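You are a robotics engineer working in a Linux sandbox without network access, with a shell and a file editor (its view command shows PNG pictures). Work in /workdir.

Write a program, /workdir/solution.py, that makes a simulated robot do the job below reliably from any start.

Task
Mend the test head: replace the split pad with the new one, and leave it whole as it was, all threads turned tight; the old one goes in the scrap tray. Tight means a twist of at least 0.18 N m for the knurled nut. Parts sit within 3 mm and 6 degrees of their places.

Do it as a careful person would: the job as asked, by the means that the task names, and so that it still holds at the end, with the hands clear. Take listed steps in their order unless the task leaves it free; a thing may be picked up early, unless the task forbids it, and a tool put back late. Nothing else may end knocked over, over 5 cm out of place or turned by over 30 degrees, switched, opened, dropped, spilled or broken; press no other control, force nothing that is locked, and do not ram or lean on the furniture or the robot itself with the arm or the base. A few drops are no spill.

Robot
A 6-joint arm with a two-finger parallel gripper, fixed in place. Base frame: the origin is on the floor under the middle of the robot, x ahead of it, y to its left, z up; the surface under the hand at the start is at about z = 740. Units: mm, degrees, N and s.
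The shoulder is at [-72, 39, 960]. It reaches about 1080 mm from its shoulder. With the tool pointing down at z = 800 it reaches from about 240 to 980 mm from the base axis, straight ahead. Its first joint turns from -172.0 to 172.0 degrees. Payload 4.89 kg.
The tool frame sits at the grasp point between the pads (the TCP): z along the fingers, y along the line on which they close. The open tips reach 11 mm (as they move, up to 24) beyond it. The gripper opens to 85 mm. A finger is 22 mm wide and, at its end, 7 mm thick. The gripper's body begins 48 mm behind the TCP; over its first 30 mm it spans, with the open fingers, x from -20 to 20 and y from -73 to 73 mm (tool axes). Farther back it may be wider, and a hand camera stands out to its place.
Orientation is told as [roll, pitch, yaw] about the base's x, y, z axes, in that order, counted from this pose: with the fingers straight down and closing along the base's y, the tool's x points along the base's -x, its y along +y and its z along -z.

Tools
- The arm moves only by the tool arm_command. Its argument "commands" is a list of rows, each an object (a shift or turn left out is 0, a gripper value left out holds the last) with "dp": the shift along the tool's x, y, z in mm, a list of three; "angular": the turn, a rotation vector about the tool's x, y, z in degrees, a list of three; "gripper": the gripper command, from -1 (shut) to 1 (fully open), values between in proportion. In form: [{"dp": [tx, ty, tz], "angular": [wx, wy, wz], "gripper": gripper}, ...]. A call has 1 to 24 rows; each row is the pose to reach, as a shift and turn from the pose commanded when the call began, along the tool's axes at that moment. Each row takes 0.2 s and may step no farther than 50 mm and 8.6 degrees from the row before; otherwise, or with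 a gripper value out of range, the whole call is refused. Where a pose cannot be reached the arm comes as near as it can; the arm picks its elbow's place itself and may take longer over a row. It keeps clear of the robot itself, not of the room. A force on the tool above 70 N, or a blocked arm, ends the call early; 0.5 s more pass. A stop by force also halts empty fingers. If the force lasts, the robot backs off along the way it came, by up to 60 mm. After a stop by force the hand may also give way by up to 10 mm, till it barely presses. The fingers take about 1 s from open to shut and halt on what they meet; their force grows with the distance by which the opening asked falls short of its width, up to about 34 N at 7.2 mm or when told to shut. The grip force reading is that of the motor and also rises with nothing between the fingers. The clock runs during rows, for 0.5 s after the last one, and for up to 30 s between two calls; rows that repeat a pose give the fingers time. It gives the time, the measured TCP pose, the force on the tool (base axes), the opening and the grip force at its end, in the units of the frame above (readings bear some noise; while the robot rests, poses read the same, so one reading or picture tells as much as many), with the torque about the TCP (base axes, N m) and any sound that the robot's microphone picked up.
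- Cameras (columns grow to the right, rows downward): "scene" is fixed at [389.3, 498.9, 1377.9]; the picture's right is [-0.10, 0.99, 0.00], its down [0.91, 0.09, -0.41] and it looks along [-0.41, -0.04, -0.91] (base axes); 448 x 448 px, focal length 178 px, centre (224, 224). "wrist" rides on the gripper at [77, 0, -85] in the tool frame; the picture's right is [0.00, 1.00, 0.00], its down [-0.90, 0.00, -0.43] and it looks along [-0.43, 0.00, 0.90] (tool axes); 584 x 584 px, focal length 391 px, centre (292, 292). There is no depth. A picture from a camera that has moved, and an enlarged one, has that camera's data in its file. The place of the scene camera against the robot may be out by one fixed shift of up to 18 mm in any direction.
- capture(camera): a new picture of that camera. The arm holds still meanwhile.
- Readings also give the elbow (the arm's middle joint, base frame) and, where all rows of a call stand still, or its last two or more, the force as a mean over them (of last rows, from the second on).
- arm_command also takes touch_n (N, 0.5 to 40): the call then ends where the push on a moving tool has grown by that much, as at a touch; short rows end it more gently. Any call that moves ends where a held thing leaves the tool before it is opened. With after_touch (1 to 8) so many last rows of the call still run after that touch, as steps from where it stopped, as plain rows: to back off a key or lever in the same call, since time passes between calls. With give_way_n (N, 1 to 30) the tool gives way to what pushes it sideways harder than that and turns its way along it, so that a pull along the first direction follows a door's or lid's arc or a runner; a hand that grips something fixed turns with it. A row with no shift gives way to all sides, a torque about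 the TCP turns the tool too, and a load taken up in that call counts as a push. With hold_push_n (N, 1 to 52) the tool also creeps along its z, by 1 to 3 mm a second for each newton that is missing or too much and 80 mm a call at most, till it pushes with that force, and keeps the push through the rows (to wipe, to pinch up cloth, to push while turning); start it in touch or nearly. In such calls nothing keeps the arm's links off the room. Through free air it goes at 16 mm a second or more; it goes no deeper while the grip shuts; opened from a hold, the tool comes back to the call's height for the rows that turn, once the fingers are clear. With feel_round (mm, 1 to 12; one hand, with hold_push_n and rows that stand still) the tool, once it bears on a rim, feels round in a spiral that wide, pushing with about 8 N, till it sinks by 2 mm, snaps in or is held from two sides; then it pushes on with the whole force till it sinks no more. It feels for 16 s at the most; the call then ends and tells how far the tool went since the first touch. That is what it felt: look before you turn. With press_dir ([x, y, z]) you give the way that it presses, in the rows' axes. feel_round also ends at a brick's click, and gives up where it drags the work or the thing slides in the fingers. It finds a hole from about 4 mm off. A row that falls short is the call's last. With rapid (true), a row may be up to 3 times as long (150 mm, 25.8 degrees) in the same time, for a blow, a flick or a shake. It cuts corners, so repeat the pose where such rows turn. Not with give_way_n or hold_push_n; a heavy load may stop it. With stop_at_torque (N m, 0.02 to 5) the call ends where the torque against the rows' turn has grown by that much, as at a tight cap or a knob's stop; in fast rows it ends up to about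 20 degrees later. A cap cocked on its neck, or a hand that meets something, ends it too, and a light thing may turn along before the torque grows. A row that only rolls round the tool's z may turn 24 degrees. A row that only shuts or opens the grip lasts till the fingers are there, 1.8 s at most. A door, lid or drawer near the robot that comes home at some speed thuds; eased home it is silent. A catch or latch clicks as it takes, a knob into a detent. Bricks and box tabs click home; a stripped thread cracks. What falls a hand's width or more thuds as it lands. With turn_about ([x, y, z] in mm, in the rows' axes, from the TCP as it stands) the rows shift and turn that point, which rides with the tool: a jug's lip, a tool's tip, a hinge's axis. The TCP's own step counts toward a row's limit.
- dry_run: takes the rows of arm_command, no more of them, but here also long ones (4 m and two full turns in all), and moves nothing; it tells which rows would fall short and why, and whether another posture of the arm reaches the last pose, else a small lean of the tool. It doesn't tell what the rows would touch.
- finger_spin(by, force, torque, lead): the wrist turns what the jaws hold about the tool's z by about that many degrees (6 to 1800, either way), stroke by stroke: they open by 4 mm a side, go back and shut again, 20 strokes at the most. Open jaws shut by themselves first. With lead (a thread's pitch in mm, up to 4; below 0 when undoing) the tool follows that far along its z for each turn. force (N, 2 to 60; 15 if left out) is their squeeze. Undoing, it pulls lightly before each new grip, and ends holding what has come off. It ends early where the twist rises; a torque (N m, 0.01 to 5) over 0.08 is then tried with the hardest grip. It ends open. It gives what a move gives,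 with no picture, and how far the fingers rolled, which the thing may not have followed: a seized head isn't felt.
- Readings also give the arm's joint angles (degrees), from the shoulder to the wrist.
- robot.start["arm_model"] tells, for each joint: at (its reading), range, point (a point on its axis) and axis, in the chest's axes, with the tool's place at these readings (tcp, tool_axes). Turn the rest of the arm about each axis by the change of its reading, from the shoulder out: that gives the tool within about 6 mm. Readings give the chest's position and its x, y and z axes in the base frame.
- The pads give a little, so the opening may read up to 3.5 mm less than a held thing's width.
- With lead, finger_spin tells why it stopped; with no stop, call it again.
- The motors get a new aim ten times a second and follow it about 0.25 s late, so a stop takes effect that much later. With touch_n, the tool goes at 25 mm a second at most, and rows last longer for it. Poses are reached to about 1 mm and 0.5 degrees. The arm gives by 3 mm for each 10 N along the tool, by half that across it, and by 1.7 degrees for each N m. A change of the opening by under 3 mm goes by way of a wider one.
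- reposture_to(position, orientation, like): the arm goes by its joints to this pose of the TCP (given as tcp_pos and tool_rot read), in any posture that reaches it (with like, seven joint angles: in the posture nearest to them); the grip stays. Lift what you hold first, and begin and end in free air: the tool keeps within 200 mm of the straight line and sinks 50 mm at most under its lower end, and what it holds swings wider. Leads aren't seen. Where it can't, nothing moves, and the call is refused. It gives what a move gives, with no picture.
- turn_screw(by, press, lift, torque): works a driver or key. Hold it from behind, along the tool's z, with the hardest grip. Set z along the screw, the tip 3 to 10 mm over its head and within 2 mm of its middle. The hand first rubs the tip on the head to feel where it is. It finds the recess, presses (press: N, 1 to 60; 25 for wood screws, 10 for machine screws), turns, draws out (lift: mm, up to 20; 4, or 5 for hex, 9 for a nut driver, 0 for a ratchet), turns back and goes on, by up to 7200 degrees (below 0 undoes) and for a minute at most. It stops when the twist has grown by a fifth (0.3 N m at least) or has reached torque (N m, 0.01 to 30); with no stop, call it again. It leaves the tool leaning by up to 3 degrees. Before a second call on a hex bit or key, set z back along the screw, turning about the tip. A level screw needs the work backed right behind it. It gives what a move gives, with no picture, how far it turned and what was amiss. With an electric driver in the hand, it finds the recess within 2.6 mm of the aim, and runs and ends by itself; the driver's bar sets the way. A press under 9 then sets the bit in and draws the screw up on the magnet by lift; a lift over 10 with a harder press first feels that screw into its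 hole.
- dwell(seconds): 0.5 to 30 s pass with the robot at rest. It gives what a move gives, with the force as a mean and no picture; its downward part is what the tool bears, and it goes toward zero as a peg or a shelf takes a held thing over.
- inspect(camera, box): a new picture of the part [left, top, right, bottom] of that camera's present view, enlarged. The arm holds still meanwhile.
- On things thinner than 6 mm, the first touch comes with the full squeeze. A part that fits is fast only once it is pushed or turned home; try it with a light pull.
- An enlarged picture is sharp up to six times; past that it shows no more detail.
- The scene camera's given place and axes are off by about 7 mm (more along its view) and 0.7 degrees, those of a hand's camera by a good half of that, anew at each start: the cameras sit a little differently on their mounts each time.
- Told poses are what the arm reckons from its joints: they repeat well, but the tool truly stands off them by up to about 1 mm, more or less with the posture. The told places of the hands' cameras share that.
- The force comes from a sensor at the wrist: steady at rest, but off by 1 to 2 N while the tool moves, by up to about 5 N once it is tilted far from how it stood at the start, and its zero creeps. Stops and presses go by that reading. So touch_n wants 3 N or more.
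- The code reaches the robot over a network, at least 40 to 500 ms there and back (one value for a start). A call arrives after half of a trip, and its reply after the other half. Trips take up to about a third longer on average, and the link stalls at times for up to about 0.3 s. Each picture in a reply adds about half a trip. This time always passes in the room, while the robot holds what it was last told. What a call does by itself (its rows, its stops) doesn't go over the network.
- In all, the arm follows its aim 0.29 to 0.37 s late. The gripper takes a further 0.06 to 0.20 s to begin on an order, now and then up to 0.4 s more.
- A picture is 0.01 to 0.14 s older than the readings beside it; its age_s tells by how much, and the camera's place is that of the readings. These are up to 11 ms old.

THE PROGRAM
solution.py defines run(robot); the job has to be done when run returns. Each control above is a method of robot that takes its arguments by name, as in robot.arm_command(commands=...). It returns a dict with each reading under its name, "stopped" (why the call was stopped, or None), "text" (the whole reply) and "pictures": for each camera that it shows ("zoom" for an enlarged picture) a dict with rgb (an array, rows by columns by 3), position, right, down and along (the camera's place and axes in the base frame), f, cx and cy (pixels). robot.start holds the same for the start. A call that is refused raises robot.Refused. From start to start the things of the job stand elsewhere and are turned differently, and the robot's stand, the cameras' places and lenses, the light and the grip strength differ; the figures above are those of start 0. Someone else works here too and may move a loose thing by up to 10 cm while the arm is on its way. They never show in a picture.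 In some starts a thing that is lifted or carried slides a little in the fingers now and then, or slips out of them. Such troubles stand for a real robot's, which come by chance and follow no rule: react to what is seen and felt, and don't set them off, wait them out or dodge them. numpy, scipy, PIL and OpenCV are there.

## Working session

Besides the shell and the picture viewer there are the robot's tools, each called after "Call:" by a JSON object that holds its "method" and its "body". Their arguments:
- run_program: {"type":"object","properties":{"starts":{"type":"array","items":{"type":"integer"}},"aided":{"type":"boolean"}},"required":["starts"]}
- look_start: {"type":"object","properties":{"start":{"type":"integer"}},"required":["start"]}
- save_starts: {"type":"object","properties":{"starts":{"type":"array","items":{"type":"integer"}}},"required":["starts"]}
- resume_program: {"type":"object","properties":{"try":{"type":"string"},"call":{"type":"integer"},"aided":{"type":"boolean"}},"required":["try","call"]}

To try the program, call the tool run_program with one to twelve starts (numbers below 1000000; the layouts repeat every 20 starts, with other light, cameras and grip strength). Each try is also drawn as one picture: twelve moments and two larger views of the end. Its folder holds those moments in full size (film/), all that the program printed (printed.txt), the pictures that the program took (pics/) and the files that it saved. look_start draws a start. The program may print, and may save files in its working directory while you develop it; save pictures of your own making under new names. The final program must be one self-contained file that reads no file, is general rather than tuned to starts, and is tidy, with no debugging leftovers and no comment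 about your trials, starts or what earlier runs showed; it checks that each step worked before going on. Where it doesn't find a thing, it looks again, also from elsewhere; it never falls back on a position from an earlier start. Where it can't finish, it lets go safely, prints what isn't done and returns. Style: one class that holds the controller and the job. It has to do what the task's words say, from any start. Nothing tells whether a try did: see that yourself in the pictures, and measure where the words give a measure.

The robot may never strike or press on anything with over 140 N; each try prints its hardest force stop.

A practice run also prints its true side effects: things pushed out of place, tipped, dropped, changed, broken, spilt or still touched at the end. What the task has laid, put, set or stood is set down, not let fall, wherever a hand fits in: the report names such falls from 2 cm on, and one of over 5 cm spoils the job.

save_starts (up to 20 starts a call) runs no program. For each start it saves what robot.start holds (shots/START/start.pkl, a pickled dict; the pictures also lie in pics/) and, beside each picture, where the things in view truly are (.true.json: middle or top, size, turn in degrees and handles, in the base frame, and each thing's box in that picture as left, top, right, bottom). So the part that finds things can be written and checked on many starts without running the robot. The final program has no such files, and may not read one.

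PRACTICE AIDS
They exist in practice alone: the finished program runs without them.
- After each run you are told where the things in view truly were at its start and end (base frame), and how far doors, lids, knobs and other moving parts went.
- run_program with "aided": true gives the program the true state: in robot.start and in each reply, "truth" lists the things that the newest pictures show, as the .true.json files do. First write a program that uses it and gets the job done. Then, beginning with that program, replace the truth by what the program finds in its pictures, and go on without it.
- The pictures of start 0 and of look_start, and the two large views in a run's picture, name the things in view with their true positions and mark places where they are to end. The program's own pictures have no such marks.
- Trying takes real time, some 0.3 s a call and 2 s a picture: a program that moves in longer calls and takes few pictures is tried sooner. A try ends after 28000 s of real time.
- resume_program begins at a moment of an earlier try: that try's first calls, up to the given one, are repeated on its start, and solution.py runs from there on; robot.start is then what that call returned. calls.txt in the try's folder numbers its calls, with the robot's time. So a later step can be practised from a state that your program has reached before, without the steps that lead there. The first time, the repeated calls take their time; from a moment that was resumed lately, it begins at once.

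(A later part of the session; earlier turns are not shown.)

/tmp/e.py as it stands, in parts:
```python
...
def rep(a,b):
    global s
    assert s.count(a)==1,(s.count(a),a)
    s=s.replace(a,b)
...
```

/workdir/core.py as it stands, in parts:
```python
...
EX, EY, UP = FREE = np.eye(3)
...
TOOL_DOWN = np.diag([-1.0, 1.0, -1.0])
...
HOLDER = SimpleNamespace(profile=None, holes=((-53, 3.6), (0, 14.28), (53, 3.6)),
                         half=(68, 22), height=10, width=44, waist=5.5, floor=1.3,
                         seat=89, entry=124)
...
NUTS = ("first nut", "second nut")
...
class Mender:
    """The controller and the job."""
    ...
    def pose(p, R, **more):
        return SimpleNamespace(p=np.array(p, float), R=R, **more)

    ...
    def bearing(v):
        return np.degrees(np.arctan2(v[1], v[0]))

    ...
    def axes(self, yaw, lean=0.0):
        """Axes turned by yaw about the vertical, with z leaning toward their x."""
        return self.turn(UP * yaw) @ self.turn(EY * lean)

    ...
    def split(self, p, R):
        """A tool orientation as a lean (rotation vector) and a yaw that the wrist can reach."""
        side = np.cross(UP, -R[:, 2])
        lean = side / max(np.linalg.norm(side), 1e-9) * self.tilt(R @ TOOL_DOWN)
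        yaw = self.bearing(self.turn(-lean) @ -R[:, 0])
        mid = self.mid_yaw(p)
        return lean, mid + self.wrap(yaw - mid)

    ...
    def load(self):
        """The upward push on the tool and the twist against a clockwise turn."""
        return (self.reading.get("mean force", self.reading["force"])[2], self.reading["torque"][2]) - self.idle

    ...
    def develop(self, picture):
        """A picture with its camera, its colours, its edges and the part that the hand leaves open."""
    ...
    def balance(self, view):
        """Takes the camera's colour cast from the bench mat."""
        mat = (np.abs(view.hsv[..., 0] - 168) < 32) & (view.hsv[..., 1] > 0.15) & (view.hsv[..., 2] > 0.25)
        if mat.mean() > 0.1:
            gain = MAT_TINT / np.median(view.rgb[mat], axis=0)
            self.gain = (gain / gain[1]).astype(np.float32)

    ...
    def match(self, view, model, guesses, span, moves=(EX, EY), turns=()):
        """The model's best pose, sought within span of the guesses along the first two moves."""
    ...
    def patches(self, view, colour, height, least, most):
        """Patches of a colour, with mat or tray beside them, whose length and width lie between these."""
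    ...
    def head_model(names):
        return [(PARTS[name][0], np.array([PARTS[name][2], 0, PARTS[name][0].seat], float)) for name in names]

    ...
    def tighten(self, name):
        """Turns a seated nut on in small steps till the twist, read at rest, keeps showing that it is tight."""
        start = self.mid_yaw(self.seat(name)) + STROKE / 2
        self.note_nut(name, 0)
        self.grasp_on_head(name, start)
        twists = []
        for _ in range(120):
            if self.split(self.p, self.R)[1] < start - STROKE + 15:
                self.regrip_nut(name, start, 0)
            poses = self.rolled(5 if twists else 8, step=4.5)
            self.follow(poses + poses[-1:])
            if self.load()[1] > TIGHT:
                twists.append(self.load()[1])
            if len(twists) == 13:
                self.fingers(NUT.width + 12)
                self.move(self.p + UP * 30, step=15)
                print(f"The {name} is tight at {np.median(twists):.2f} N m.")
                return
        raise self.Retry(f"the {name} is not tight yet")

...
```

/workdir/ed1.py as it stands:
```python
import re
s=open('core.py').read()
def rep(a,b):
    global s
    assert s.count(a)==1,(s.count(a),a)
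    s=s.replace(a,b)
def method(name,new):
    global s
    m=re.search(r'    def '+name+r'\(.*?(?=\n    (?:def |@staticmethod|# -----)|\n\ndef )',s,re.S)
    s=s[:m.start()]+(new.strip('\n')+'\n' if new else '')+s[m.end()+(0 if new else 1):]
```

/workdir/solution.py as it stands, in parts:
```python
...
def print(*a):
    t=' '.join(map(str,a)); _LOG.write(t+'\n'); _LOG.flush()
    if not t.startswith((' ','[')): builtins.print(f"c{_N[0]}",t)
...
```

```bash
cd /workdir && cat ed1.py - > /tmp/e.py <<'EOF'
rep('''print(f"The {name} is tight at {np.median(twists):.2f} N m.")''','''print(f"The {name} is tight: it bears a twist of {np.median(twists):.2f} N m.")''')
open('core.py','w').write(s)
EOF
python3 /tmp/e.py
python3 - <<'EOF'
import ast,re
s=open('/workdir/core.py').read(); t=ast.parse(s)
for n in ast.walk(t):
    if isinstance(n,ast.FunctionDef) and len(re.findall(r'\b'+n.name+r'\b',s))<2: print('unused def',n.name)
for n in t.body:
    if isinstance(n,ast.Assign):
        for x in ast.walk(n):
            if isinstance(x,ast.Name) and isinstance(x.ctx,ast.Store) and len(re.findall(r'\b'+x.id+r'\b',s))<2: print('unused',x.id)
# undefined self attributes / unused locals
cls=[n for n in t.body if isinstance(n,ast.ClassDef)][0]
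defs={n.name for n in cls.body if hasattr(n,'name')}|{x.attr for x in ast.walk(cls) if isinstance(x,ast.Attribute) and isinstance(x.ctx,ast.Store)}
print({x.attr for x in ast.walk(cls) if isinstance(x,ast.Attribute) and isinstance(x.value,ast.Name) and x.value.id=='self'}-defs)
for f in cls.body:
    if isinstance(f,ast.FunctionDef):
        st={x.id for x in ast.walk(f) if isinstance(x,ast.Name) and isinstance(x.ctx,ast.Store)}|{a.arg for a in f.args.args}
        ld={x.id for x in ast.walk(f) if isinstance(x,ast.Name) and isinstance(x.ctx,ast.Load)}
        if st-ld-{'_'}: print(f.name,st-ld-{'_'})
print(max(map(len,s.split('\n'))), re.findall(r'truth|open\(|pickle|imwrite',s))
EOF
cp core.py solution.py; cp core.py core_v7.py; md5sum solution.py
```

```text
unused def run
unused def __init__
set()
120 []
0e1f7d160254f833d6b57931013fb463  solution.py
```

Call:
{"method": "run_program", "body": {"starts": [1012,1013,1014,1015,1016,1017,1018,1019,2000,2001,2002,2003]}}

```text
start 1012: the program ran to its end; ended at 771 s after 370 calls; force stops 0; side effects: none; picture: runs/037_start1012/film.png
truly, at the start (base frame, mm): new pad middle [267.0, 797.0, 752.0], turned 172.0 degrees; pad holder middle [228.0, 685.0, 834.0], turned 0.0 degrees; centring nose middle [228.0, 685.0, 855.0], turned 0.0 degrees; knurled nut middle [175.0, 685.0, 848.0], turned 0.0 degrees; knurled nut middle [281.0, 685.0, 848.0], turned 0.0 degrees; scrap top [391.0, 724.0, 744.0], turned -7.0 degrees
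truly, at the end (base frame, mm): pad holder middle [227.0, 684.0, 834.0], turned 0.0 degrees; centring nose middle [228.0, 685.0, 855.0], turned -31.0 degrees; knurled nut middle [175.0, 685.0, 847.0], turned 124.0 degrees; knurled nut middle [281.0, 685.0, 847.0], turned 147.0 degrees; split pad middle [390.0, 724.0, 756.0], turned 0.0 degrees; scrap top [391.0, 724.0, 744.0], turned -7.0 degrees; scrap tray middle [391.0, 724.0, 753.0], turned -7.0 degrees; leaflet middle [289.0, 1033.0, 873.0], turned -1.0 degrees
Trying again: the test head was not seen clearly.
Trying again: the nose is no longer where it was seen.
The first nut is tight: it bears a twist of 0.38 N m.
The second nut is tight: it bears a twist of 0.33 N m.
The test head is mended and the split pad is in the scrap tray.

start 1013: the program ran to its end; ended at 751 s after 348 calls; force stops 0; side effects: none; picture: runs/037_start1013/film.png
truly, at the start (base frame, mm): backing ring middle [278.0, 685.0, 816.0], turned 0.0 degrees; new pad middle [456.0, 621.0, 752.0], turned 61.0 degrees; pad holder middle [278.0, 685.0, 834.0], turned 0.0 degrees; centring nose middle [278.0, 685.0, 855.0], turned 0.0 degrees; knurled nut middle [225.0, 685.0, 848.0], turned 0.0 degrees; knurled nut middle [331.0, 685.0, 848.0], turned 0.0 degrees; split pad middle [278.0, 685.0, 832.0], turned 0.0 degrees; scrap top [498.0, 745.0, 744.0], turned 0.0 degrees
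truly, at the end (base frame, mm): pad holder middle [277.0, 684.0, 834.0], turned 0.0 degrees; split pad middle [499.0, 745.0, 756.0], turned 0.0 degrees; scrap top [498.0, 745.0, 744.0], turned 0.0 degrees; scrap tray middle [498.0, 745.0, 753.0], turned 0.0 degrees; leaflet middle [352.0, 970.0, 873.0], turned -1.0 degrees
The first nut is tight: it bears a twist of 0.36 N m.
The second nut is tight: it bears a twist of 0.32 N m.
The test head is mended and the split pad is in the scrap tray.

start 1014: the program ran to its end; ended at 877 s after 372 calls; force stops 0; side effects: none; picture: runs/037_start1014/film.png
truly, at the start (base frame, mm): new pad middle [367.0, 527.0, 752.0], turned -126.0 degrees; pad holder middle [328.0, 685.0, 834.0], turned 0.0 degrees; scrap top [538.0, 706.0, 744.0], turned 85.0 degrees
truly, at the end (base frame, mm): pad holder middle [327.0, 684.0, 834.0], turned 0.0 degrees; knurled nut middle [381.0, 685.0, 848.0], turned 138.0 degrees; split pad middle [538.0, 706.0, 756.0], turned 0.0 degrees; scrap top [538.0, 706.0, 744.0], turned 85.0 degrees; scrap tray middle [538.0, 706.0, 753.0], turned 85.0 degrees; leaflet middle [304.0, 991.0, 873.0], turned -20.0 degrees
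Trying again: the nose is no longer where it was seen.
The first nut is tight: it bears a twist of 0.36 N m.
The second nut is tight: it bears a twist of 0.36 N m.
The test head is mended and the split pad is in the scrap tray.

start 1015: the program ran to its end; ended at 815 s after 354 calls; force stops 0; side effects: none; picture: runs/037_start1015/film.png
truly, at the start (base frame, mm): new pad middle [445.0, 383.0, 752.0], turned 67.0 degrees; pad holder middle [278.0, 535.0, 834.0], turned 0.0 degrees; centring nose middle [278.0, 535.0, 855.0], turned 0.0 degrees; knurled nut middle [225.0, 535.0, 848.0], turned 0.0 degrees; knurled nut middle [331.0, 535.0, 848.0], turned 0.0 degrees; split pad middle [278.0, 535.0, 832.0], turned 0.0 degrees; scrap top [498.0, 595.0, 744.0], turned 0.0 degrees; scrap tray middle [498.0, 595.0, 753.0], turned 0.0 degrees
truly, at the end (base frame, mm): pad holder middle [277.0, 534.0, 834.0], turned 0.0 degrees; split pad middle [498.0, 595.0, 756.0], turned 0.0 degrees; scrap top [498.0, 595.0, 744.0], turned 0.0 degrees; scrap tray middle [498.0, 595.0, 753.0], turned 0.0 degrees; leaflet middle [402.0, 831.0, 873.0], turned -18.0 degrees
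The first nut is tight: it bears a twist of 0.35 N m.
The second nut is tight: it bears a twist of 0.36 N m.
The test head is mended and the split pad is in the scrap tray.

start 1016: the program ran to its end; ended at 845 s after 362 calls; force stops 0; side effects: none; picture: runs/037_start1016/film.png
truly, at the start (base frame, mm): backing ring middle [328.0, 685.0, 816.0], turned 0.0 degrees; new pad middle [418.0, 556.0, 752.0], turned -123.0 degrees; pad holder middle [328.0, 685.0, 834.0], turned 0.0 degrees; centring nose middle [328.0, 685.0, 855.0], turned 0.0 degrees; knurled nut middle [275.0, 685.0, 848.0], turned 0.0 degrees; knurled nut middle [381.0, 685.0, 848.0], turned 0.0 degrees; split pad middle [328.0, 685.0, 832.0], turned 0.0 degrees; scrap top [484.0, 704.0, 744.0], turned 74.0 degrees
truly, at the end (base frame, mm): pad holder middle [328.0, 684.0, 834.0], turned 0.0 degrees; knurled nut middle [381.0, 685.0, 848.0], turned 137.0 degrees; split pad middle [484.0, 704.0, 756.0], turned 0.0 degrees; scrap top [484.0, 704.0, 744.0], turned 74.0 degrees; scrap tray middle [484.0, 704.0, 753.0], turned 74.0 degrees; leaflet middle [348.0, 904.0, 873.0], turned 4.0 degrees
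The first nut is tight: it bears a twist of 0.34 N m.
The second nut is tight: it bears a twist of 0.33 N m.
The test head is mended and the split pad is in the scrap tray.

start 1017: the program ran to its end; ended at 792 s after 348 calls; force stops 0; side effects: none; picture: runs/037_start1017/film.png
truly, at the start (base frame, mm): backing ring middle [278.0, 585.0, 816.0], turned 0.0 degrees; new pad middle [383.0, 404.0, 752.0], turned 73.0 degrees; pad holder middle [278.0, 585.0, 834.0], turned 0.0 degrees; centring nose middle [278.0, 585.0, 855.0], turned 0.0 degrees; knurled nut middle [225.0, 585.0, 848.0], turned 0.0 degrees; knurled nut middle [331.0, 585.0, 848.0], turned 0.0 degrees; split pad middle [278.0, 585.0, 832.0], turned 0.0 degrees; scrap top [448.0, 628.0, 744.0], turned -83.0 degrees
truly, at the end (base frame, mm): pad holder middle [277.0, 584.0, 833.0], turned 0.0 degrees; centring nose middle [278.0, 585.0, 855.0], turned 0.0 degrees; knurled nut middle [225.0, 585.0, 847.0], turned 127.0 degrees; knurled nut middle [331.0, 585.0, 847.0], turned 139.0 degrees; split pad middle [448.0, 628.0, 756.0], turned 0.0 degrees; scrap top [448.0, 628.0, 744.0], turned -83.0 degrees; scrap tray middle [448.0, 628.0, 753.0], turned -83.0 degrees; leaflet middle [284.0, 891.0, 873.0], turned -6.0 degrees
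The first nut is tight: it bears a twist of 0.33 N m.
The second nut is tight: it bears a twist of 0.35 N m.
The test head is mended and the split pad is in the scrap tray.

start 1018: the program ran to its end; ended at 769 s after 376 calls; force stops 0; side effects: none; picture: runs/037_start1018/film.png
truly, at the start (base frame, mm): backing ring middle [378.0, 685.0, 816.0], turned 0.0 degrees; new pad middle [428.0, 552.0, 752.0], turned -127.0 degrees; pad holder middle [378.0, 685.0, 834.0], turned 0.0 degrees; centring nose middle [378.0, 685.0, 855.0], turned 0.0 degrees; knurled nut middle [325.0, 685.0, 848.0], turned 0.0 degrees; knurled nut middle [431.0, 685.0, 848.0], turned 0.0 degrees; split pad middle [378.0, 685.0, 832.0], turned 0.0 degrees; scrap top [598.0, 745.0, 744.0], turned 0.0 degrees
truly, at the end (base frame, mm): new pad middle [378.0, 685.0, 832.0], turned -127.0 degrees; pad holder middle [377.0, 684.0, 834.0], turned 0.0 degrees; centring nose middle [378.0, 685.0, 855.0], turned -18.0 degrees; knurled nut middle [325.0, 685.0, 847.0], turned 123.0 degrees; knurled nut middle [431.0, 685.0, 847.0], turned 137.0 degrees; split pad middle [597.0, 744.0, 756.0], turned 3.0 degrees; scrap top [598.0, 745.0, 744.0], turned 0.0 degrees; scrap tray middle [598.0, 745.0, 753.0], turned 0.0 degrees; leaflet middle [484.0, 1035.0, 873.0], turned 2.0 degrees
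The first nut is tight: it bears a twist of 0.34 N m.
The second nut is tight: it bears a twist of 0.34 N m.
The test head is mended and the split pad is in the scrap tray.

start 1019: the program ran to its end; ended at 816 s after 359 calls; force stops 0; side effects: none; picture: runs/037_start1019/film.png
truly, at the start (base frame, mm): new pad middle [427.0, 573.0, 752.0], turned 46.0 degrees; pad holder middle [378.0, 685.0, 834.0], turned 0.0 degrees; knurled nut middle [325.0, 685.0, 848.0], turned 0.0 degrees; knurled nut middle [431.0, 685.0, 848.0], turned 0.0 degrees; scrap top [577.0, 619.0, 744.0], turned 163.0 degrees; scrap tray middle [577.0, 619.0, 753.0], turned 163.0 degrees
truly, at the end (base frame, mm): pad holder middle [378.0, 684.0, 834.0], turned 0.0 degrees; knurled nut middle [325.0, 685.0, 847.0], turned 120.0 degrees; knurled nut middle [431.0, 685.0, 847.0], turned 122.0 degrees; split pad middle [578.0, 619.0, 756.0], turned 0.0 degrees; scrap top [577.0, 619.0, 744.0], turned 163.0 degrees; scrap tray middle [577.0, 619.0, 753.0], turned 163.0 degrees; leaflet middle [446.0, 866.0, 873.0], turned 8.0 degrees
The first nut is tight: it bears a twist of 0.35 N m.
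The second nut is tight: it bears a twist of 0.37 N m.
The test head is mended and the split pad is in the scrap tray.

start 2000: the program ran to its end; ended at 777 s after 368 calls; force stops 0; side effects: none; picture: runs/037_start2000/film.png
truly, at the start (base frame, mm): new pad middle [355.0, 533.0, 752.0], turned -57.0 degrees; pad holder middle [228.0, 685.0, 834.0], turned 0.0 degrees; knurled nut middle [281.0, 685.0, 848.0], turned 0.0 degrees; scrap top [461.0, 643.0, 744.0], turned -172.0 degrees; scrap tray middle [461.0, 643.0, 753.0], turned -172.0 degrees
truly, at the end (base frame, mm): pad holder middle [227.0, 684.0, 834.0], turned 0.0 degrees; split pad middle [462.0, 643.0, 756.0], turned 0.0 degrees; scrap top [461.0, 643.0, 744.0], turned -172.0 degrees; scrap tray middle [461.0, 643.0, 753.0], turned -172.0 degrees; leaflet middle [270.0, 890.0, 873.0], turned 13.0 degrees
The first nut is tight: it bears a twist of 0.37 N m.
The second nut is tight: it bears a twist of 0.32 N m.
The test head is mended and the split pad is in the scrap tray.

start 2001: the program ran to its end; ended at 856 s after 371 calls; force stops 0; side effects: none; picture: runs/037_start2001/film.png
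truly, at the start (base frame, mm): backing ring middle [328.0, 685.0, 816.0], turned 0.0 degrees; new pad middle [389.0, 584.0, 752.0], turned -18.0 degrees; pad holder middle [328.0, 685.0, 834.0], turned 0.0 degrees; centring nose middle [328.0, 685.0, 855.0], turned 0.0 degrees; knurled nut middle [275.0, 685.0, 848.0], turned 0.0 degrees; knurled nut middle [381.0, 685.0, 848.0], turned 0.0 degrees; split pad middle [328.0, 685.0, 832.0], turned 0.0 degrees; scrap top [585.0, 657.0, 744.0], turned 103.0 degrees
truly, at the end (base frame, mm): pad holder middle [327.0, 684.0, 834.0], turned 0.0 degrees; split pad middle [586.0, 657.0, 756.0], turned 0.0 degrees; scrap top [585.0, 657.0, 744.0], turned 103.0 degrees; scrap tray middle [585.0, 657.0, 753.0], turned 103.0 degrees
Trying again: the new pad is no longer where it was seen.
The first nut is tight: it bears a twist of 0.38 N m.
The second nut is tight: it bears a twist of 0.36 N m.
The test head is mended and the split pad is in the scrap tray.

start 2002: the program ran to its end; ended at 849 s after 378 calls; force stops 0; side effects: none; picture: runs/037_start2002/film.png
truly, at the start (base frame, mm): new pad middle [624.0, 470.0, 752.0], turned 176.0 degrees; pad holder middle [378.0, 635.0, 834.0], turned 0.0 degrees; centring nose middle [378.0, 635.0, 855.0], turned 0.0 degrees; knurled nut middle [325.0, 635.0, 848.0], turned 0.0 degrees; knurled nut middle [431.0, 635.0, 848.0], turned 0.0 degrees; split pad middle [378.0, 635.0, 832.0], turned 0.0 degrees; scrap top [547.0, 674.0, 744.0], turned -44.0 degrees
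truly, at the end (base frame, mm): pad holder middle [378.0, 634.0, 834.0], turned 0.0 degrees; knurled nut middle [431.0, 635.0, 847.0], turned 152.0 degrees; split pad middle [547.0, 674.0, 756.0], turned 0.0 degrees; scrap top [547.0, 674.0, 744.0], turned -44.0 degrees; scrap tray middle [547.0, 674.0, 753.0], turned -44.0 degrees; leaflet middle [294.0, 930.0, 873.0], turned 8.0 degrees
Trying again: the holder slipped out of the fingers.
Trying again: the fingers met something on their way round the holder.
Trying again: the holder slipped out of the fingers.
The first nut is tight: it bears a twist of 0.36 N m.
The second nut is tight: it bears a twist of 0.34 N m.
The test head is mended and the split pad is in the scrap tray.

start 2003: the program ran to its end; ended at 887 s after 373 calls; force stops 0; side effects: none; picture: runs/037_start2003/film.png
truly, at the start (base frame, mm): new pad middle [465.0, 478.0, 752.0], turned -133.0 degrees; pad holder middle [278.0, 535.0, 834.0], turned 0.0 degrees; centring nose middle [278.0, 535.0, 855.0], turned 0.0 degrees; knurled nut middle [225.0, 535.0, 848.0], turned 0.0 degrees; knurled nut middle [331.0, 535.0, 848.0], turned 0.0 degrees; split pad middle [278.0, 535.0, 832.0], turned 0.0 degrees; scrap top [498.0, 595.0, 744.0], turned 0.0 degrees
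truly, at the end (base frame, mm): pad holder middle [277.0, 534.0, 834.0], turned 0.0 degrees; knurled nut middle [225.0, 535.0, 847.0], turned 124.0 degrees; knurled nut middle [331.0, 535.0, 847.0], turned 149.0 degrees; split pad middle [497.0, 595.0, 756.0], turned 0.0 degrees; scrap top [498.0, 595.0, 744.0], turned 0.0 degrees; scrap tray middle [498.0, 595.0, 753.0], turned 0.0 degrees; leaflet middle [339.0, 874.0, 873.0], turned -3.0 degrees
The first nut is tight: it bears a twist of 0.34 N m.
The second nut is tight: it bears a twist of 0.36 N m.
The test head is mended and the split pad is in the scrap tray.
```

```bash
cd /workdir && ls runs/037_start1013 runs/037_start1013/film; ls runs/037_start1013/pics | tail -12; cat mont.py
```

```text
runs/037_start1013:
calls.txt
film
film.png
pics
printed.txt
solution.py

runs/037_start1013/film:
00_0s.png
01_25s.png
02_59s.png
03_95s.png
04_132s.png
05_173s.png
06_239s.png
07_301s.png
08_376s.png
09_469s.png
10_620s.png
11_751s.png
260_zoom.json
260_zoom.png
262_zoom.json
262_zoom.png
293_zoom.json
293_zoom.png
389_wrist.json
389_wrist.png
391_wrist.json
391_wrist.png
392_zoom.json
392_zoom.png
import sys,numpy as np
from PIL import Image
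# mont.py out cols rot180 size files...
out,cols,r,size=sys.argv[1],int(sys.argv[2]),int(sys.argv[3]),int(sys.argv[4])
ims=[np.array(Image.open(f).convert('RGB').rotate(r).resize((size,size),Image.LANCZOS)) for f in sys.argv[5:]]
while len(ims)%cols: ims.append(ims[0]*0)
Image.fromarray(np.vstack([np.hstack(ims[i:i+cols]) for i in range(0,len(ims),cols)])).save(out)
```

View /workdir/runs/037_start1013/film.png

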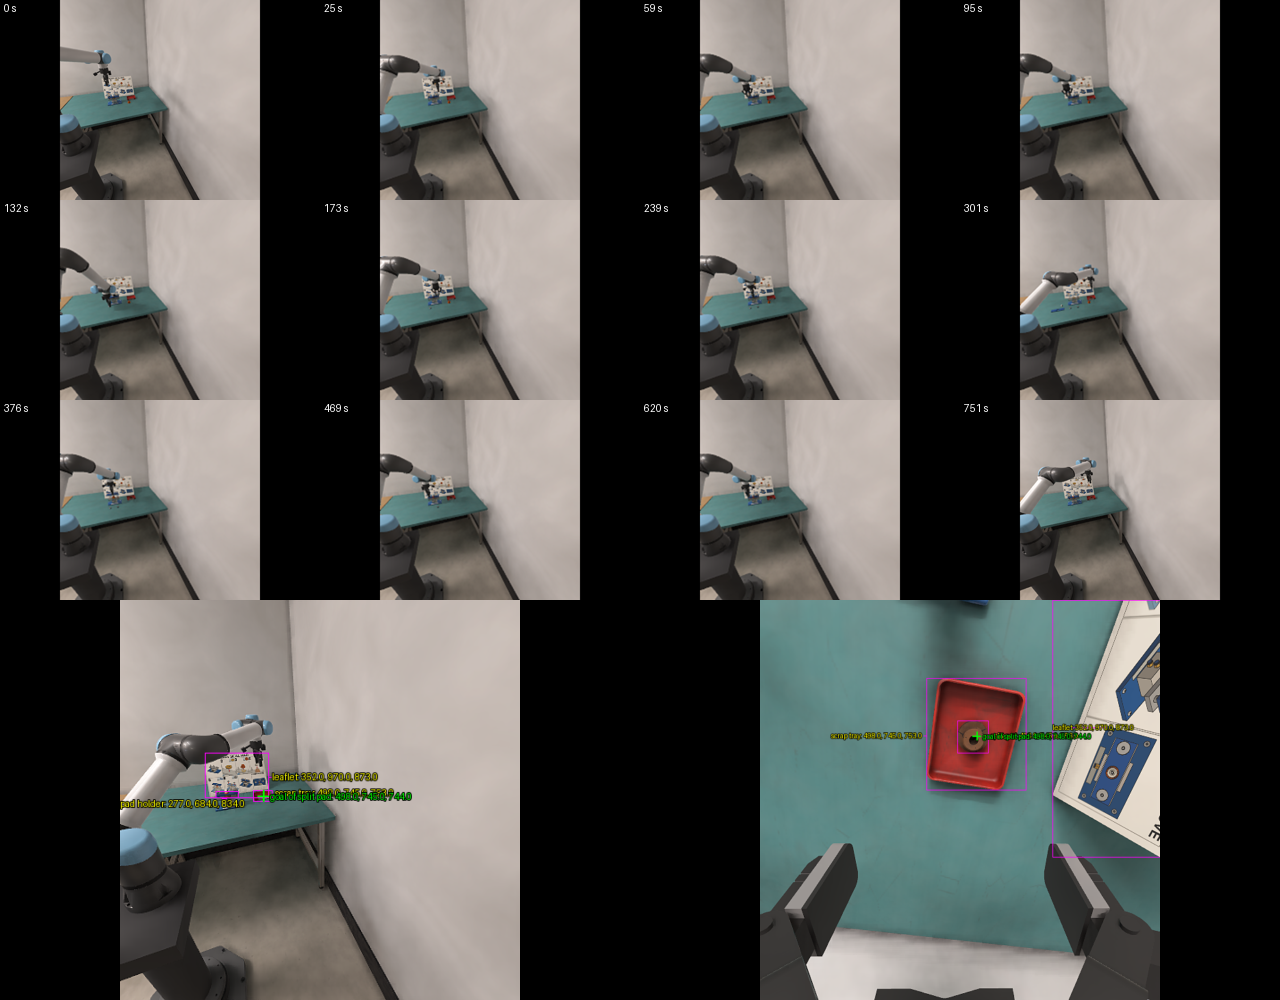

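```bash
cd /workdir && python3 mont.py /tmp/a.png 4 0 300 $(for d in runs/037_start*; do ls $d/pics/*_zoom.png | tail -2 | head -1; done); ls runs/037_start1012/pics/*.png | head -30 | xargs -n1 basename | tr '\n' ' '; python3 mont.py /tmp/b.png 6 0 220 $(ls runs/037_start1012/pics/*.png | head -24); ls runs/037_start2002/pics/*.png | xargs -n1 basename | tr '\n' ' '; grep -n -i "left the\|stopped" runs/037_start2002/calls.txt | head; head -5 runs/037_start2002/calls.txt
```

```text
000_scene.png 000_wrist.png 002_wrist.png 003_zoom.png 006_wrist.png 008_zoom.png 011_zoom.png 013_zoom.png 015_zoom.png 018_zoom.png 020_zoom.png 022_zoom.png 026_wrist.png 027_zoom.png 030_wrist.png 032_zoom.png 035_zoom.png 037_zoom.png 039_zoom.png 042_zoom.png 044_zoom.png 046_zoom.png 054_wrist.png 057_wrist.png 058_zoom.png 158_wrist.png 165_wrist.png 167_wrist.png 168_zoom.png 171_wrist.png 000_scene.png 000_wrist.png 002_wrist.png 003_zoom.png 006_wrist.png 009_zoom.png 011_zoom.png 014_zoom.png 016_zoom.png 018_zoom.png 021_zoom.png 023_zoom.png 032_wrist.png 034_wrist.png 037_wrist.png 038_zoom.png 121_zoom.png 123_zoom.png 125_wrist.png 126_zoom.png 128_zoom.png 131_zoom.png 133_zoom.png 150_wrist.png 158_wrist.png 160_wrist.png 161_zoom.png 163_wrist.png 164_zoom.png 167_zoom.png 171_zoom.png 173_zoom.png 181_zoom.png 183_wrist.png 184_zoom.png 186_zoom.png 190_zoom.png 193_zoom.png 201_zoom.png 203_wrist.png 204_zoom.png 206_zoom.png 211_wrist.png 213_wrist.png 214_zoom.png 216_zoom.png 223_wrist.png 224_zoom.png 226_zoom.png 230_zoom.png 232_zoom.png 240_zoom.png 242_wrist.png 243_zoom.png 245_zoom.png 250_zoom.png 252_zoom.png 283_zoom.png 285_wrist.png 286_zoom.png 288_zoom.png 292_zoom.png 295_zoom.png 325_zoom.png 423_wrist.png 425_wrist.png 426_zoom.png 1 3.8 s arm_command
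2 3.9 s capture
3 5.0 s inspect
4 7.6 s arm_command
5 7.8 s capture
```

View /tmp/a.png

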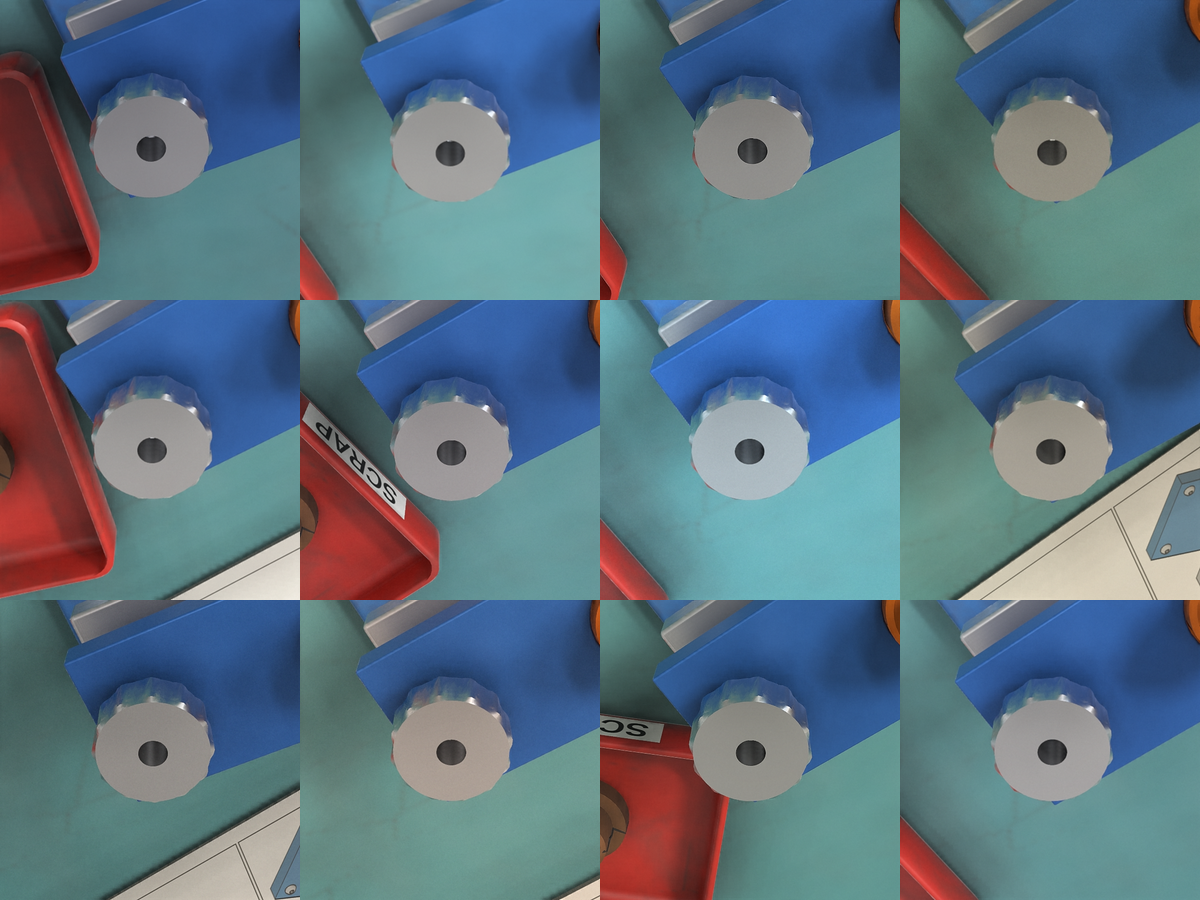

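View /tmp/b.png

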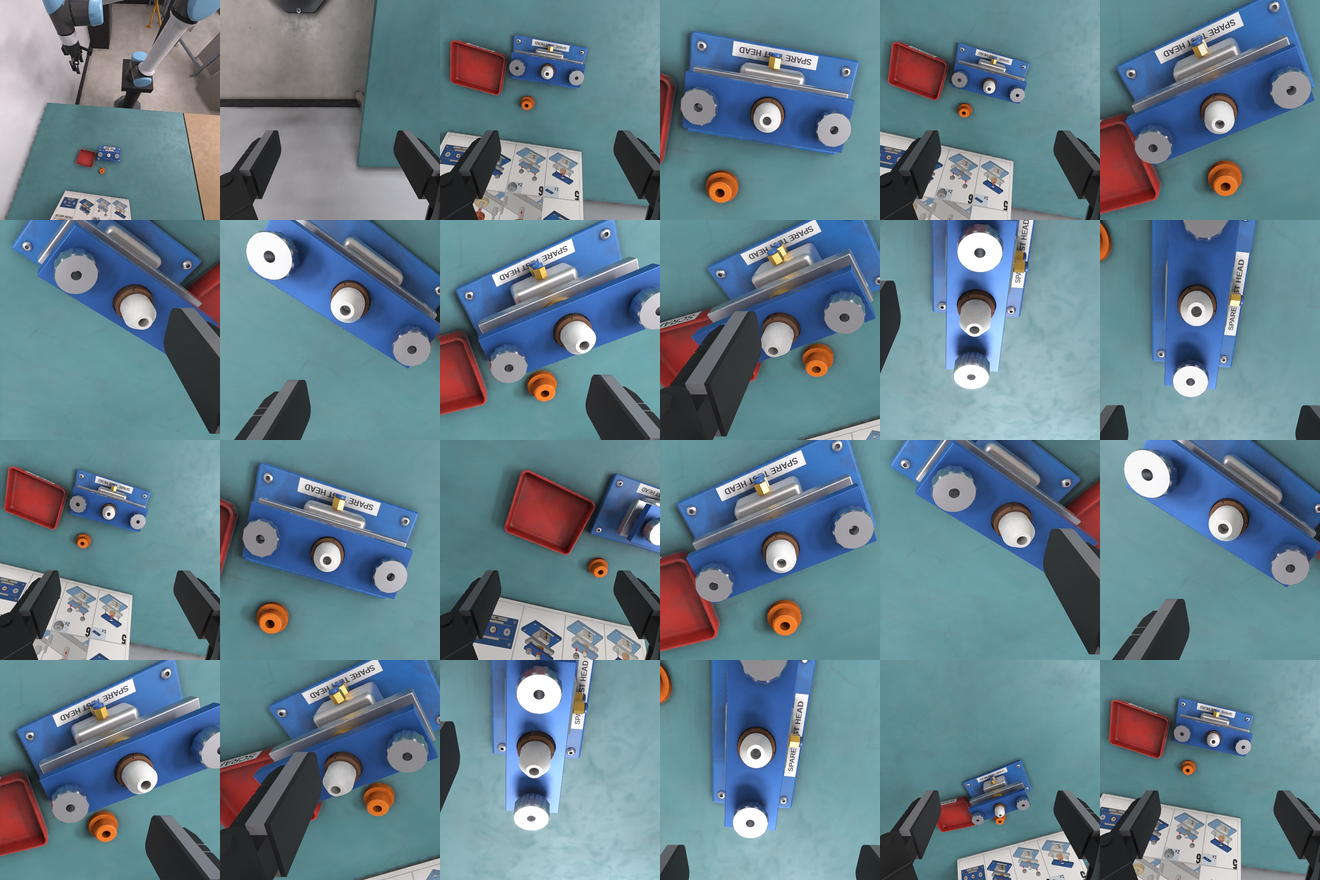

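```bash
cd /workdir && cat runs/037_start1012/pics/003_zoom.json; ls *.py | tr '\n' ' '; cat > /tmp/fh.py <<'EOF'
import sys,json,pickle,glob,numpy as np
sys.path.insert(0,'/workdir')
from PIL import Image
from core import *
np.set_printoptions(suppress=True,precision=1)
def pic(f):
    j=json.load(open(f[:-4]+'.json')); j={k:(np.array(v) if isinstance(v,list) else v) for k,v in j.items()}; j['rgb']=np.array(Image.open(f).convert('RGB')); return j
st=pickle.load(open('/workdir/shots/12/start.pkl','rb'))
print(st['pictures']['wrist'].keys())
EOF
python3 /tmp/fh.py
```

```text
{"position": [227.5, 618.1, 1124.0], "right": [-0.9868, -0.1623, -0.0006], "down": [-0.1469, 0.8916, 0.4284], "along": [-0.069, 0.4228, -0.9036], "f": 892.4, "cx": 301.1, "cy": 538.4, "age_s": 0.036}base.py core.py core_v1.py core_v2.py core_v3.py core_v4.py core_v5.py core_v6.py core_v7.py dbg.py drill.py ed1.py even.py exp1.py exp10.py exp2.py exp3.py exp4.py exp5.py exp6.py exp7.py exp8.py exp9.py geo.py geo2.py geo3.py ids.py inj.py mk9.py mont.py off1.py off10.py off11.py off12.py off2.py off3.py off4.py off5.py off6.py off7.py off8.py off9.py post.py probe.py redrill.py solution.py tab.py dict_keys(['position', 'right', 'down', 'along', 'f', 'cx', 'cy', 'age_s', 'rgb'])
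```

```bash
cd /workdir && for d in runs/036* runs/035* runs/029* runs/023*; do a=$(grep -m1 "find_head" $d/log.txt | sed -E 's/.*-> //'); b=$(grep "adjust" $d/log.txt | tail -1 | sed -E 's/.*<//; s/ tilt.*//'); echo "$(basename $d) $a | $b"; done | sed -E 's/ +/ /g; s/tilt0.0//' | cut -c1-130
```

```text
036_start40 <[227.18 682.76 743.75] yaw0.1  s0.69/0.55> | [227.9 684.66 739.9 ] yaw0.0
036_start41 <[326.56 686.21 748.33] yaw-0.2  s0.69/0.56> | [327.81 686.07 739.8 ] yaw-0.1
036_start42 <[382.65 636.94 737.7 ] yaw0.5  s0.61/0.47> | [378.34 635. 740.5 ] yaw-0.1
036_start43 <[283.7 537.15 736.99] yaw-0.0  s0.64/0.50> | [278.17 535.02 740. ] yaw0.0
036_start44 <[327.4 638.07 745.33] yaw0.4  s0.69/0.52> | [327.89 635. 740.5 ] yaw-0.1
036_start45 <[328.01 635.54 739.95] yaw0.2  s0.71/0.55> | [328.21 635.06 740.3 ] yaw0.0
036_start46 <[279.68 738.52 733.96] yaw-0.5  s0.72/0.58> | [278.45 734.87 740.1 ] yaw-0.0
036_start47 <[323.97 735.67 738.67] yaw0.3  s0.69/0.55> | [328.45 734.85 740.6 ] yaw-0.2
036_start48 <[381.56 684.61 735.64] yaw0.3  s0.67/0.50> | [377.9 684.86 740.3 ] yaw0.1
036_start49 <[325.24 683.76 742.37] yaw-0.4  s0.77/0.59> | [328.03 684.8 739.9 ] yaw-0.1
036_start50 <[179.38 686.94 736.04] yaw0.5  s0.64/0.50> | [178.58 685.48 740.5 ] yaw0.0
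036_start51 <[275.82 682.34 739.4 ] yaw-0.2  s0.71/0.57> | [277.84 684.24 739.5 ] yaw0.1
035_start0 <[225.67 680.87 743.31] yaw-0.5  s0.71/0.54> | [228.59 684.81 739.8 ] yaw0.1
035_start1 <[332.86 681.63 741.67] yaw-0.2  s0.67/0.56> | [328.22 685. 740.3 ] yaw-0.1
035_start10 <[179.46 681.93 739.93] yaw-0.1  s0.70/0.54> | [178.02 684.89 740.2 ] yaw0.2
035_start11 <[277.89 681.78 743.57] yaw-0.7  s0.72/0.56> | [277.68 685.7 739.8 ] yaw0.0
035_start2 <[378.29 634.56 745.16] yaw0.0  s0.60/0.45> | [378.11 635.1 740.4 ] yaw0.0
035_start3 <[274.72 529.84 741.32] yaw0.3  s0.67/0.57> | [277.47 534.47 739.5 ] yaw0.1
035_start4 <[323.54 634.28 736.15] yaw0.4  s0.67/0.51> | [328.22 634.59 740.7 ] yaw0.1
035_start5 <[327.81 632.6 741.73] yaw-0.0  s0.68/0.55> | [327.64 634.69 740. ] yaw0.0
035_start6 <[278.19 730.68 732.08] yaw-0.3  s0.74/0.61> | [277.92 734.79 741.3 ] yaw0.0
035_start7 <[332.13 736.13 734.02] yaw-0.5  s0.75/0.58> | [328.42 735.04 741. ] yaw-0.1
035_start8 <[380.78 679.87 742.52] yaw-0.4  s0.67/0.52> | [378.07 684.77 739.9 ] yaw-0.1
035_start9 <[323.57 685.72 742.89] yaw0.1  s0.72/0.59> | [328.5 685.29 740.2 ] yaw-0.1
029_start112 <[227.72 688.36 734.27] yaw0.0  s0.63/0.50> | [228.22 685.3 740.7 ] yaw-0.0
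029_start113 <[274.9 680.13 742.17] yaw0.4  s0.70/0.56> | [278.72 684.99 740.5 ] yaw0.0
029_start114 <[328.07 683.47 742.81] yaw-0.0  s0.70/0.55> | [327.91 684.85 739.5 ] yaw0.1
029_start115 <[283.74 544.54 736.02] yaw-0.1  s0.63/0.50> | [278.05 535.48 740.9 ] yaw0.0
029_start116 <[328.04 689.67 735.58] yaw-0.2  s0.67/0.56> | [328.18 684.96 740.4 ] yaw-0.1
029_start117 <[279.88 584.45 735.85] yaw-0.4  s0.61/0.41> | [278.5 585.17 740.4 ] yaw-0.0
029_start118 <[383.14 688.23 732.9 ] yaw0.3  s0.74/0.62> | [378.41 684.45 739. ] yaw0.0
029_start119 <[377.89 686.54 732.49] yaw0.1  s0.73/0.62> | [378.25 684.97 740.3 ] yaw-0.1
029_start224 <[330.18 631.67 747.14] yaw-0.4  s0.63/0.49> | [328.16 635.21 740.4 ] yaw-0.0
029_start231 <[275.94 687.5 738.07] yaw-0.3  s0.69/0.51> | [278.01 685.08 740.1 ] yaw-0.0
029_start242 <[376.73 638.51 736.85] yaw-0.2  s0.67/0.50> | [378.19 634.73 739.8 ] yaw-0.1
029_start250 <[177.96 685.44 738.17] yaw0.1  s0.69/0.57> | [178.81 684.7 740.4 ] yaw0.1
023_start100 <[231.82 686.92 741.51] yaw0.1  s0.66/0.49> | [228.09 684.99 740.1 ] yaw-0.1
023_start101 <[331.01 688.28 736.24] yaw-0.3  s0.65/0.47> | [329.18 684.47 739.8 ] yaw-0.1
023_start102 <[373.18 637.97 731.41] yaw-0.1  s0.68/0.49> | [378.31 635.45 740.3 ] yaw-0.0
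023_start103 <[276.29 540.67 736.32] yaw0.2  s0.66/0.52> | [276.98 535.85 740. ] yaw0.0
023_start104 <[325.05 636.33 728.11] yaw-0.0  s0.72/0.57> | [328.04 634.78 740.5 ] yaw-0.1
023_start105 <[328.14 638.06 738.44] yaw-0.0  s0.66/0.54> | [327.93 635.08 740.4 ] yaw-0.0
023_start106 <[277.71 734.66 732.75] yaw-0.3  s0.67/0.54> | [278.28 735.11 740.3 ] yaw0.0
023_start107 <[324.37 733.5 741.69] yaw-0.2  s0.66/0.47> | [327.49 735.37 739.9 ] yaw0.1
023_start108 <[373.88 685.03 729.61] yaw-0.0  s0.73/0.59> | [378.15 685.4 740.7 ] yaw-0.0
023_start109 <[329.37 686.89 736.45] yaw-0.1  s0.74/0.58> | [328.35 685.04 740. ] yaw-0.0
023_start110 <[177.89 685.17 732.55] yaw0.0  s0.69/0.53> | [178.31 685.11 740.1 ] yaw-0.0
023_start111 <[281.06 688.75 735.26] yaw-0.1  s0.74/0.55> | [278.12 685.11 740.3 ] yaw-0.1
```

```bash
cd /workdir && cat >> /tmp/fh.py <<'EOF'
class R: start=st
m=Mender(R)
def view(f):
    p=pic(f); Rc=np.array([p['right'],p['down'],p['along']]).T
    C=np.array([[0,1,0],[-0.903,0,-0.43],[-0.43,0,0.903]]).T
    Rt=Rc@C.T; pt=p['position']-Rt@[77,0,-85]
    m.reading=dict(st,tcp_pos=pt,tool_rot=Rotation.from_matrix(Rt@TOOL_DOWN).as_euler('xyz',degrees=True))
    return m.develop(p)
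D='/workdir/runs/037_start1012/pics/'
model=m.head_model((*NUTS,"holder","nose"))
f=lambda h:f"{h.p} yaw {m.bearing(h.R[:,0]):.1f} s{h.support:.2f}/{h.clarity:.2f}"
for a,b,cal in (('002_wrist','003_zoom',(8,11,13,15,18,20,22)),('026_wrist','027_zoom',(32,35,37,39,42,44,46))):
    v=view(D+a+'.png'); m.balance(v)
    for patch in m.patches(v,"blue",60,(115,40),(300,220)):
        head=m.match(v,model,[m.pose(patch.p,m.axes(y)) for y in range(-90,90,5)],45,(EX,EY),(UP,)); print(f(head))
        close=view(D+b+'.png')
        sight=(close.p-head.p-UP*HOLDER.seat)/(close.p[2]-head.p[2]-HOLDER.seat)
        head=m.match(close,model,[m.pose(head.p+sight*r,head.R) for r in range(-30,31,6)],10,(EX,EY,sight),(UP,)); print(f(head))
    for k in cal:
        v=view(D+f'{k:03d}_zoom.png')
        print(k,f(m.match(v,model,[head],12,(EX,EY,UP),(UP,))),'|',f(m.match(v,model,[m.pose(head.p+UP*r,head.R) for r in range(-20,21,5)],16,(EX,EY,UP),(UP,))))
EOF
python3 /tmp/fh.py
```

```text
dict_keys(['position', 'right', 'down', 'along', 'f', 'cx', 'cy', 'age_s', 'rgb'])
[223.8 671.6 740. ] yaw -0.1 s0.54/0.37
[223.8 670.8 745.5] yaw -0.1 s0.65/0.52
8 [218.  675.1 745.3] yaw -0.2 s0.68/0.56 | [218.  675.1 745.3] yaw -0.2 s0.68/0.56
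11 [226.2 683.2 746.1] yaw 0.7 s0.12/0.02 | [232.6 688.2 728.4] yaw 0.3 s0.25/0.15
13 [225.8 663.9 744.8] yaw 0.3 s0.05/0.01 | [228.4 686.7 725.2] yaw 0.2 s0.19/0.08
15 [218.3 675.8 745.5] yaw -0.2 s0.69/0.53 | [218.3 675.8 745.5] yaw -0.2 s0.69/0.53
18 [218.3 675.7 745. ] yaw -0.2 s0.67/0.51 | [218.3 675.7 745. ] yaw -0.2 s0.67/0.51
20 [226.2 679.  743.2] yaw -0.2 s0.25/0.04 | [238.  678.8 744.4] yaw -0.1 s0.64/0.52
22 [237.6 678.6 744.4] yaw -0.3 s0.47/0.35 | [238.4 678.7 745.6] yaw -0.1 s0.67/0.59
[225.1 671.4 740. ] yaw -0.1 s0.49/0.34
[225.3 670.5 745.7] yaw -0.1 s0.65/0.55
32 [217.8 675.1 745.1] yaw -0.2 s0.69/0.56 | [217.8 675.1 745.1] yaw -0.2 s0.69/0.56
35 [226.2 682.9 745.7] yaw 0.5 s0.11/0.02 | [232.3 686.5 729.7] yaw -1.9 s0.21/0.11
37 [227.9 663.5 745.2] yaw 0.2 s0.05/0.01 | [228.1 686.2 724.2] yaw 0.2 s0.19/0.06
39 [218.3 676.3 745.6] yaw -0.2 s0.69/0.52 | [218.2 676.3 745.6] yaw -0.2 s0.70/0.52
42 [218.4 676.  745. ] yaw -0.2 s0.68/0.51 | [218.4 676.  745. ] yaw -0.2 s0.68/0.51
44 [237.9 678.6 744.1] yaw -0.2 s0.63/0.53 | [237.9 678.6 744.1] yaw -0.2 s0.63/0.53
46 [238.5 678.7 745.7] yaw -0.1 s0.66/0.55 | [238.5 678.7 745.7] yaw -0.1 s0.66/0.55
```

```bash
cd /workdir && nproc && cat > /tmp/fh2.py <<'EOF'
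import sys,json,pickle,glob,numpy as np
sys.path.insert(0,'/workdir')
from PIL import Image
from core import *
cv2.setNumThreads(1)
np.set_printoptions(suppress=True,precision=1)
def pic(f):
    j=json.load(open(f[:-4]+'.json')); j={k:(np.array(v) if isinstance(v,list) else v) for k,v in j.items()}; j['rgb']=np.array(Image.open(f).convert('RGB')); return j
HEADS={0:(228,685),1:(328,685),2:(378,635),3:(278,535),4:(328,635),5:(328,635),6:(278,735),7:(328,735),8:(378,685),9:(328,685),10:(178,685),11:(278,685),12:(228,685),13:(278,685),14:(328,685),15:(278,535),16:(328,685),17:(278,585),18:(378,685),19:(378,685)}
def one(D):
    k=int(D.split('start')[1])%20
    st=pickle.load(open(f'/workdir/shots/{k}/start.pkl','rb'))
    class R: start=st
    m=Mender(R); rng=np.random.default_rng(k)
    def view(f):
        p=pic(f); Rc=np.array([p['right'],p['down'],p['along']]).T
        C=np.array([[0,1,0],[-0.903,0,-0.43],[-0.43,0,0.903]]).T
        Rt=Rc@C.T; pt=p['position']-Rt@[77,0,-85]
        m.reading=dict(st,tcp_pos=pt,tool_rot=Rotation.from_matrix(Rt@TOOL_DOWN).as_euler('xyz',degrees=True))
        return m.develop(p)
    model=m.head_model((*NUTS,"holder","nose")); true=np.r_[HEADS[k],740.]
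    out=[];far=0
    for f in sorted(glob.glob(D+'/pics/*_zoom.png'))[1:8]:
        v=view(f); head=m.pose(true+np.r_[rng.uniform(-16,16,2),rng.uniform(-12,12)],m.axes(rng.uniform(-1,1)))
        a=m.match(v,model,[m.pose(true,FREE)],14,FREE,(UP,))
        b=m.match(v,model,[m.pose(head.p+UP*r,head.R) for r in range(-16,17,8)],36,FREE,(UP,)); c=m.match(v,model,[b],8,FREE,(UP,))
        out.append(f"{100*a.support:.0f}/{100*c.support:.0f}"); far=max(far,np.linalg.norm(c.p-true))
    return D[-13:]+' '+' '.join(out)+f' {far:.0f}'
from multiprocessing import Pool
with Pool(4) as p:
    for r in p.imap(one,sorted(glob.glob('/workdir/runs/03[67]*'))): print(r)
EOF
time OMP_NUM_THREADS=1 OPENBLAS_NUM_THREADS=1 python3 /tmp/fh2.py
```

```text
2
s/036_start40 71/71 72/72 69/69 70/70 71/71 68/68 68/68 6
s/036_start41 68/68 67/67 69/69 69/69 68/68 42/69 41/67 8
s/036_start42 62/62 63/63 64/64 63/63 58/58 60/60 57/57 8
s/036_start43 65/65 64/64 65/65 65/66 62/62 56/56 57/58 9
s/036_start44 66/66 68/69 67/67 69/69 64/64 63/63 61/61 7
s/036_start45 68/68 69/69 67/67 69/69 68/68 69/70 66/66 5
s/036_start46 69/69 71/71 70/69 71/71 71/71 70/70 31/68 8
s/036_start47 70/70 68/67 70/70 71/71 67/67 70/70 68/68 5
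s/036_start48 64/64 65/65 63/63 64/64 60/60 62/62 59/59 6
s/036_start49 71/71 71/71 73/73 72/72 74/74 72/72 70/70 5
s/036_start50 64/64 62/62 64/64 60/60 63/62 58/58 57/57 5
s/036_start51 74/74 74/74 73/73 73/73 72/73 72/72 72/72 4
037_start1012 68/68 67/67 65/65 69/69 67/67 64/64 67/67 15
037_start1013 64/64 57/57 63/63 63/63 62/62 59/59 57/57 7
037_start1014 73/73 72/72 74/74 75/75 74/74 76/76 70/70 6
037_start1015 66/66 66/66 67/67 67/67 65/65 62/62 58/58 7
037_start1016 66/66 67/67 68/68 67/67 66/66 67/67 60/60 6
037_start1017 67/67 70/70 70/70 71/71 69/69 68/68 67/67 3
037_start1018 68/68 66/65 67/67 68/68 64/64 60/60 59/59 6
037_start1019 66/66 67/67 66/66 68/68 64/64 64/64 62/62 5
037_start2000 70/70 71/71 69/69 68/68 71/71 67/67 67/67 5
037_start2001 68/68 68/68 67/67 70/70 67/67 67/67 64/64 4
037_start2002 70/70 75/75 74/74 73/73 69/69 73/72 68/68 3
037_start2003 66/66 67/66 66/66 69/69 63/63 62/62 60/61 4
real	0m58.190s
user	1m52.671s
sys	0m1.250s
```

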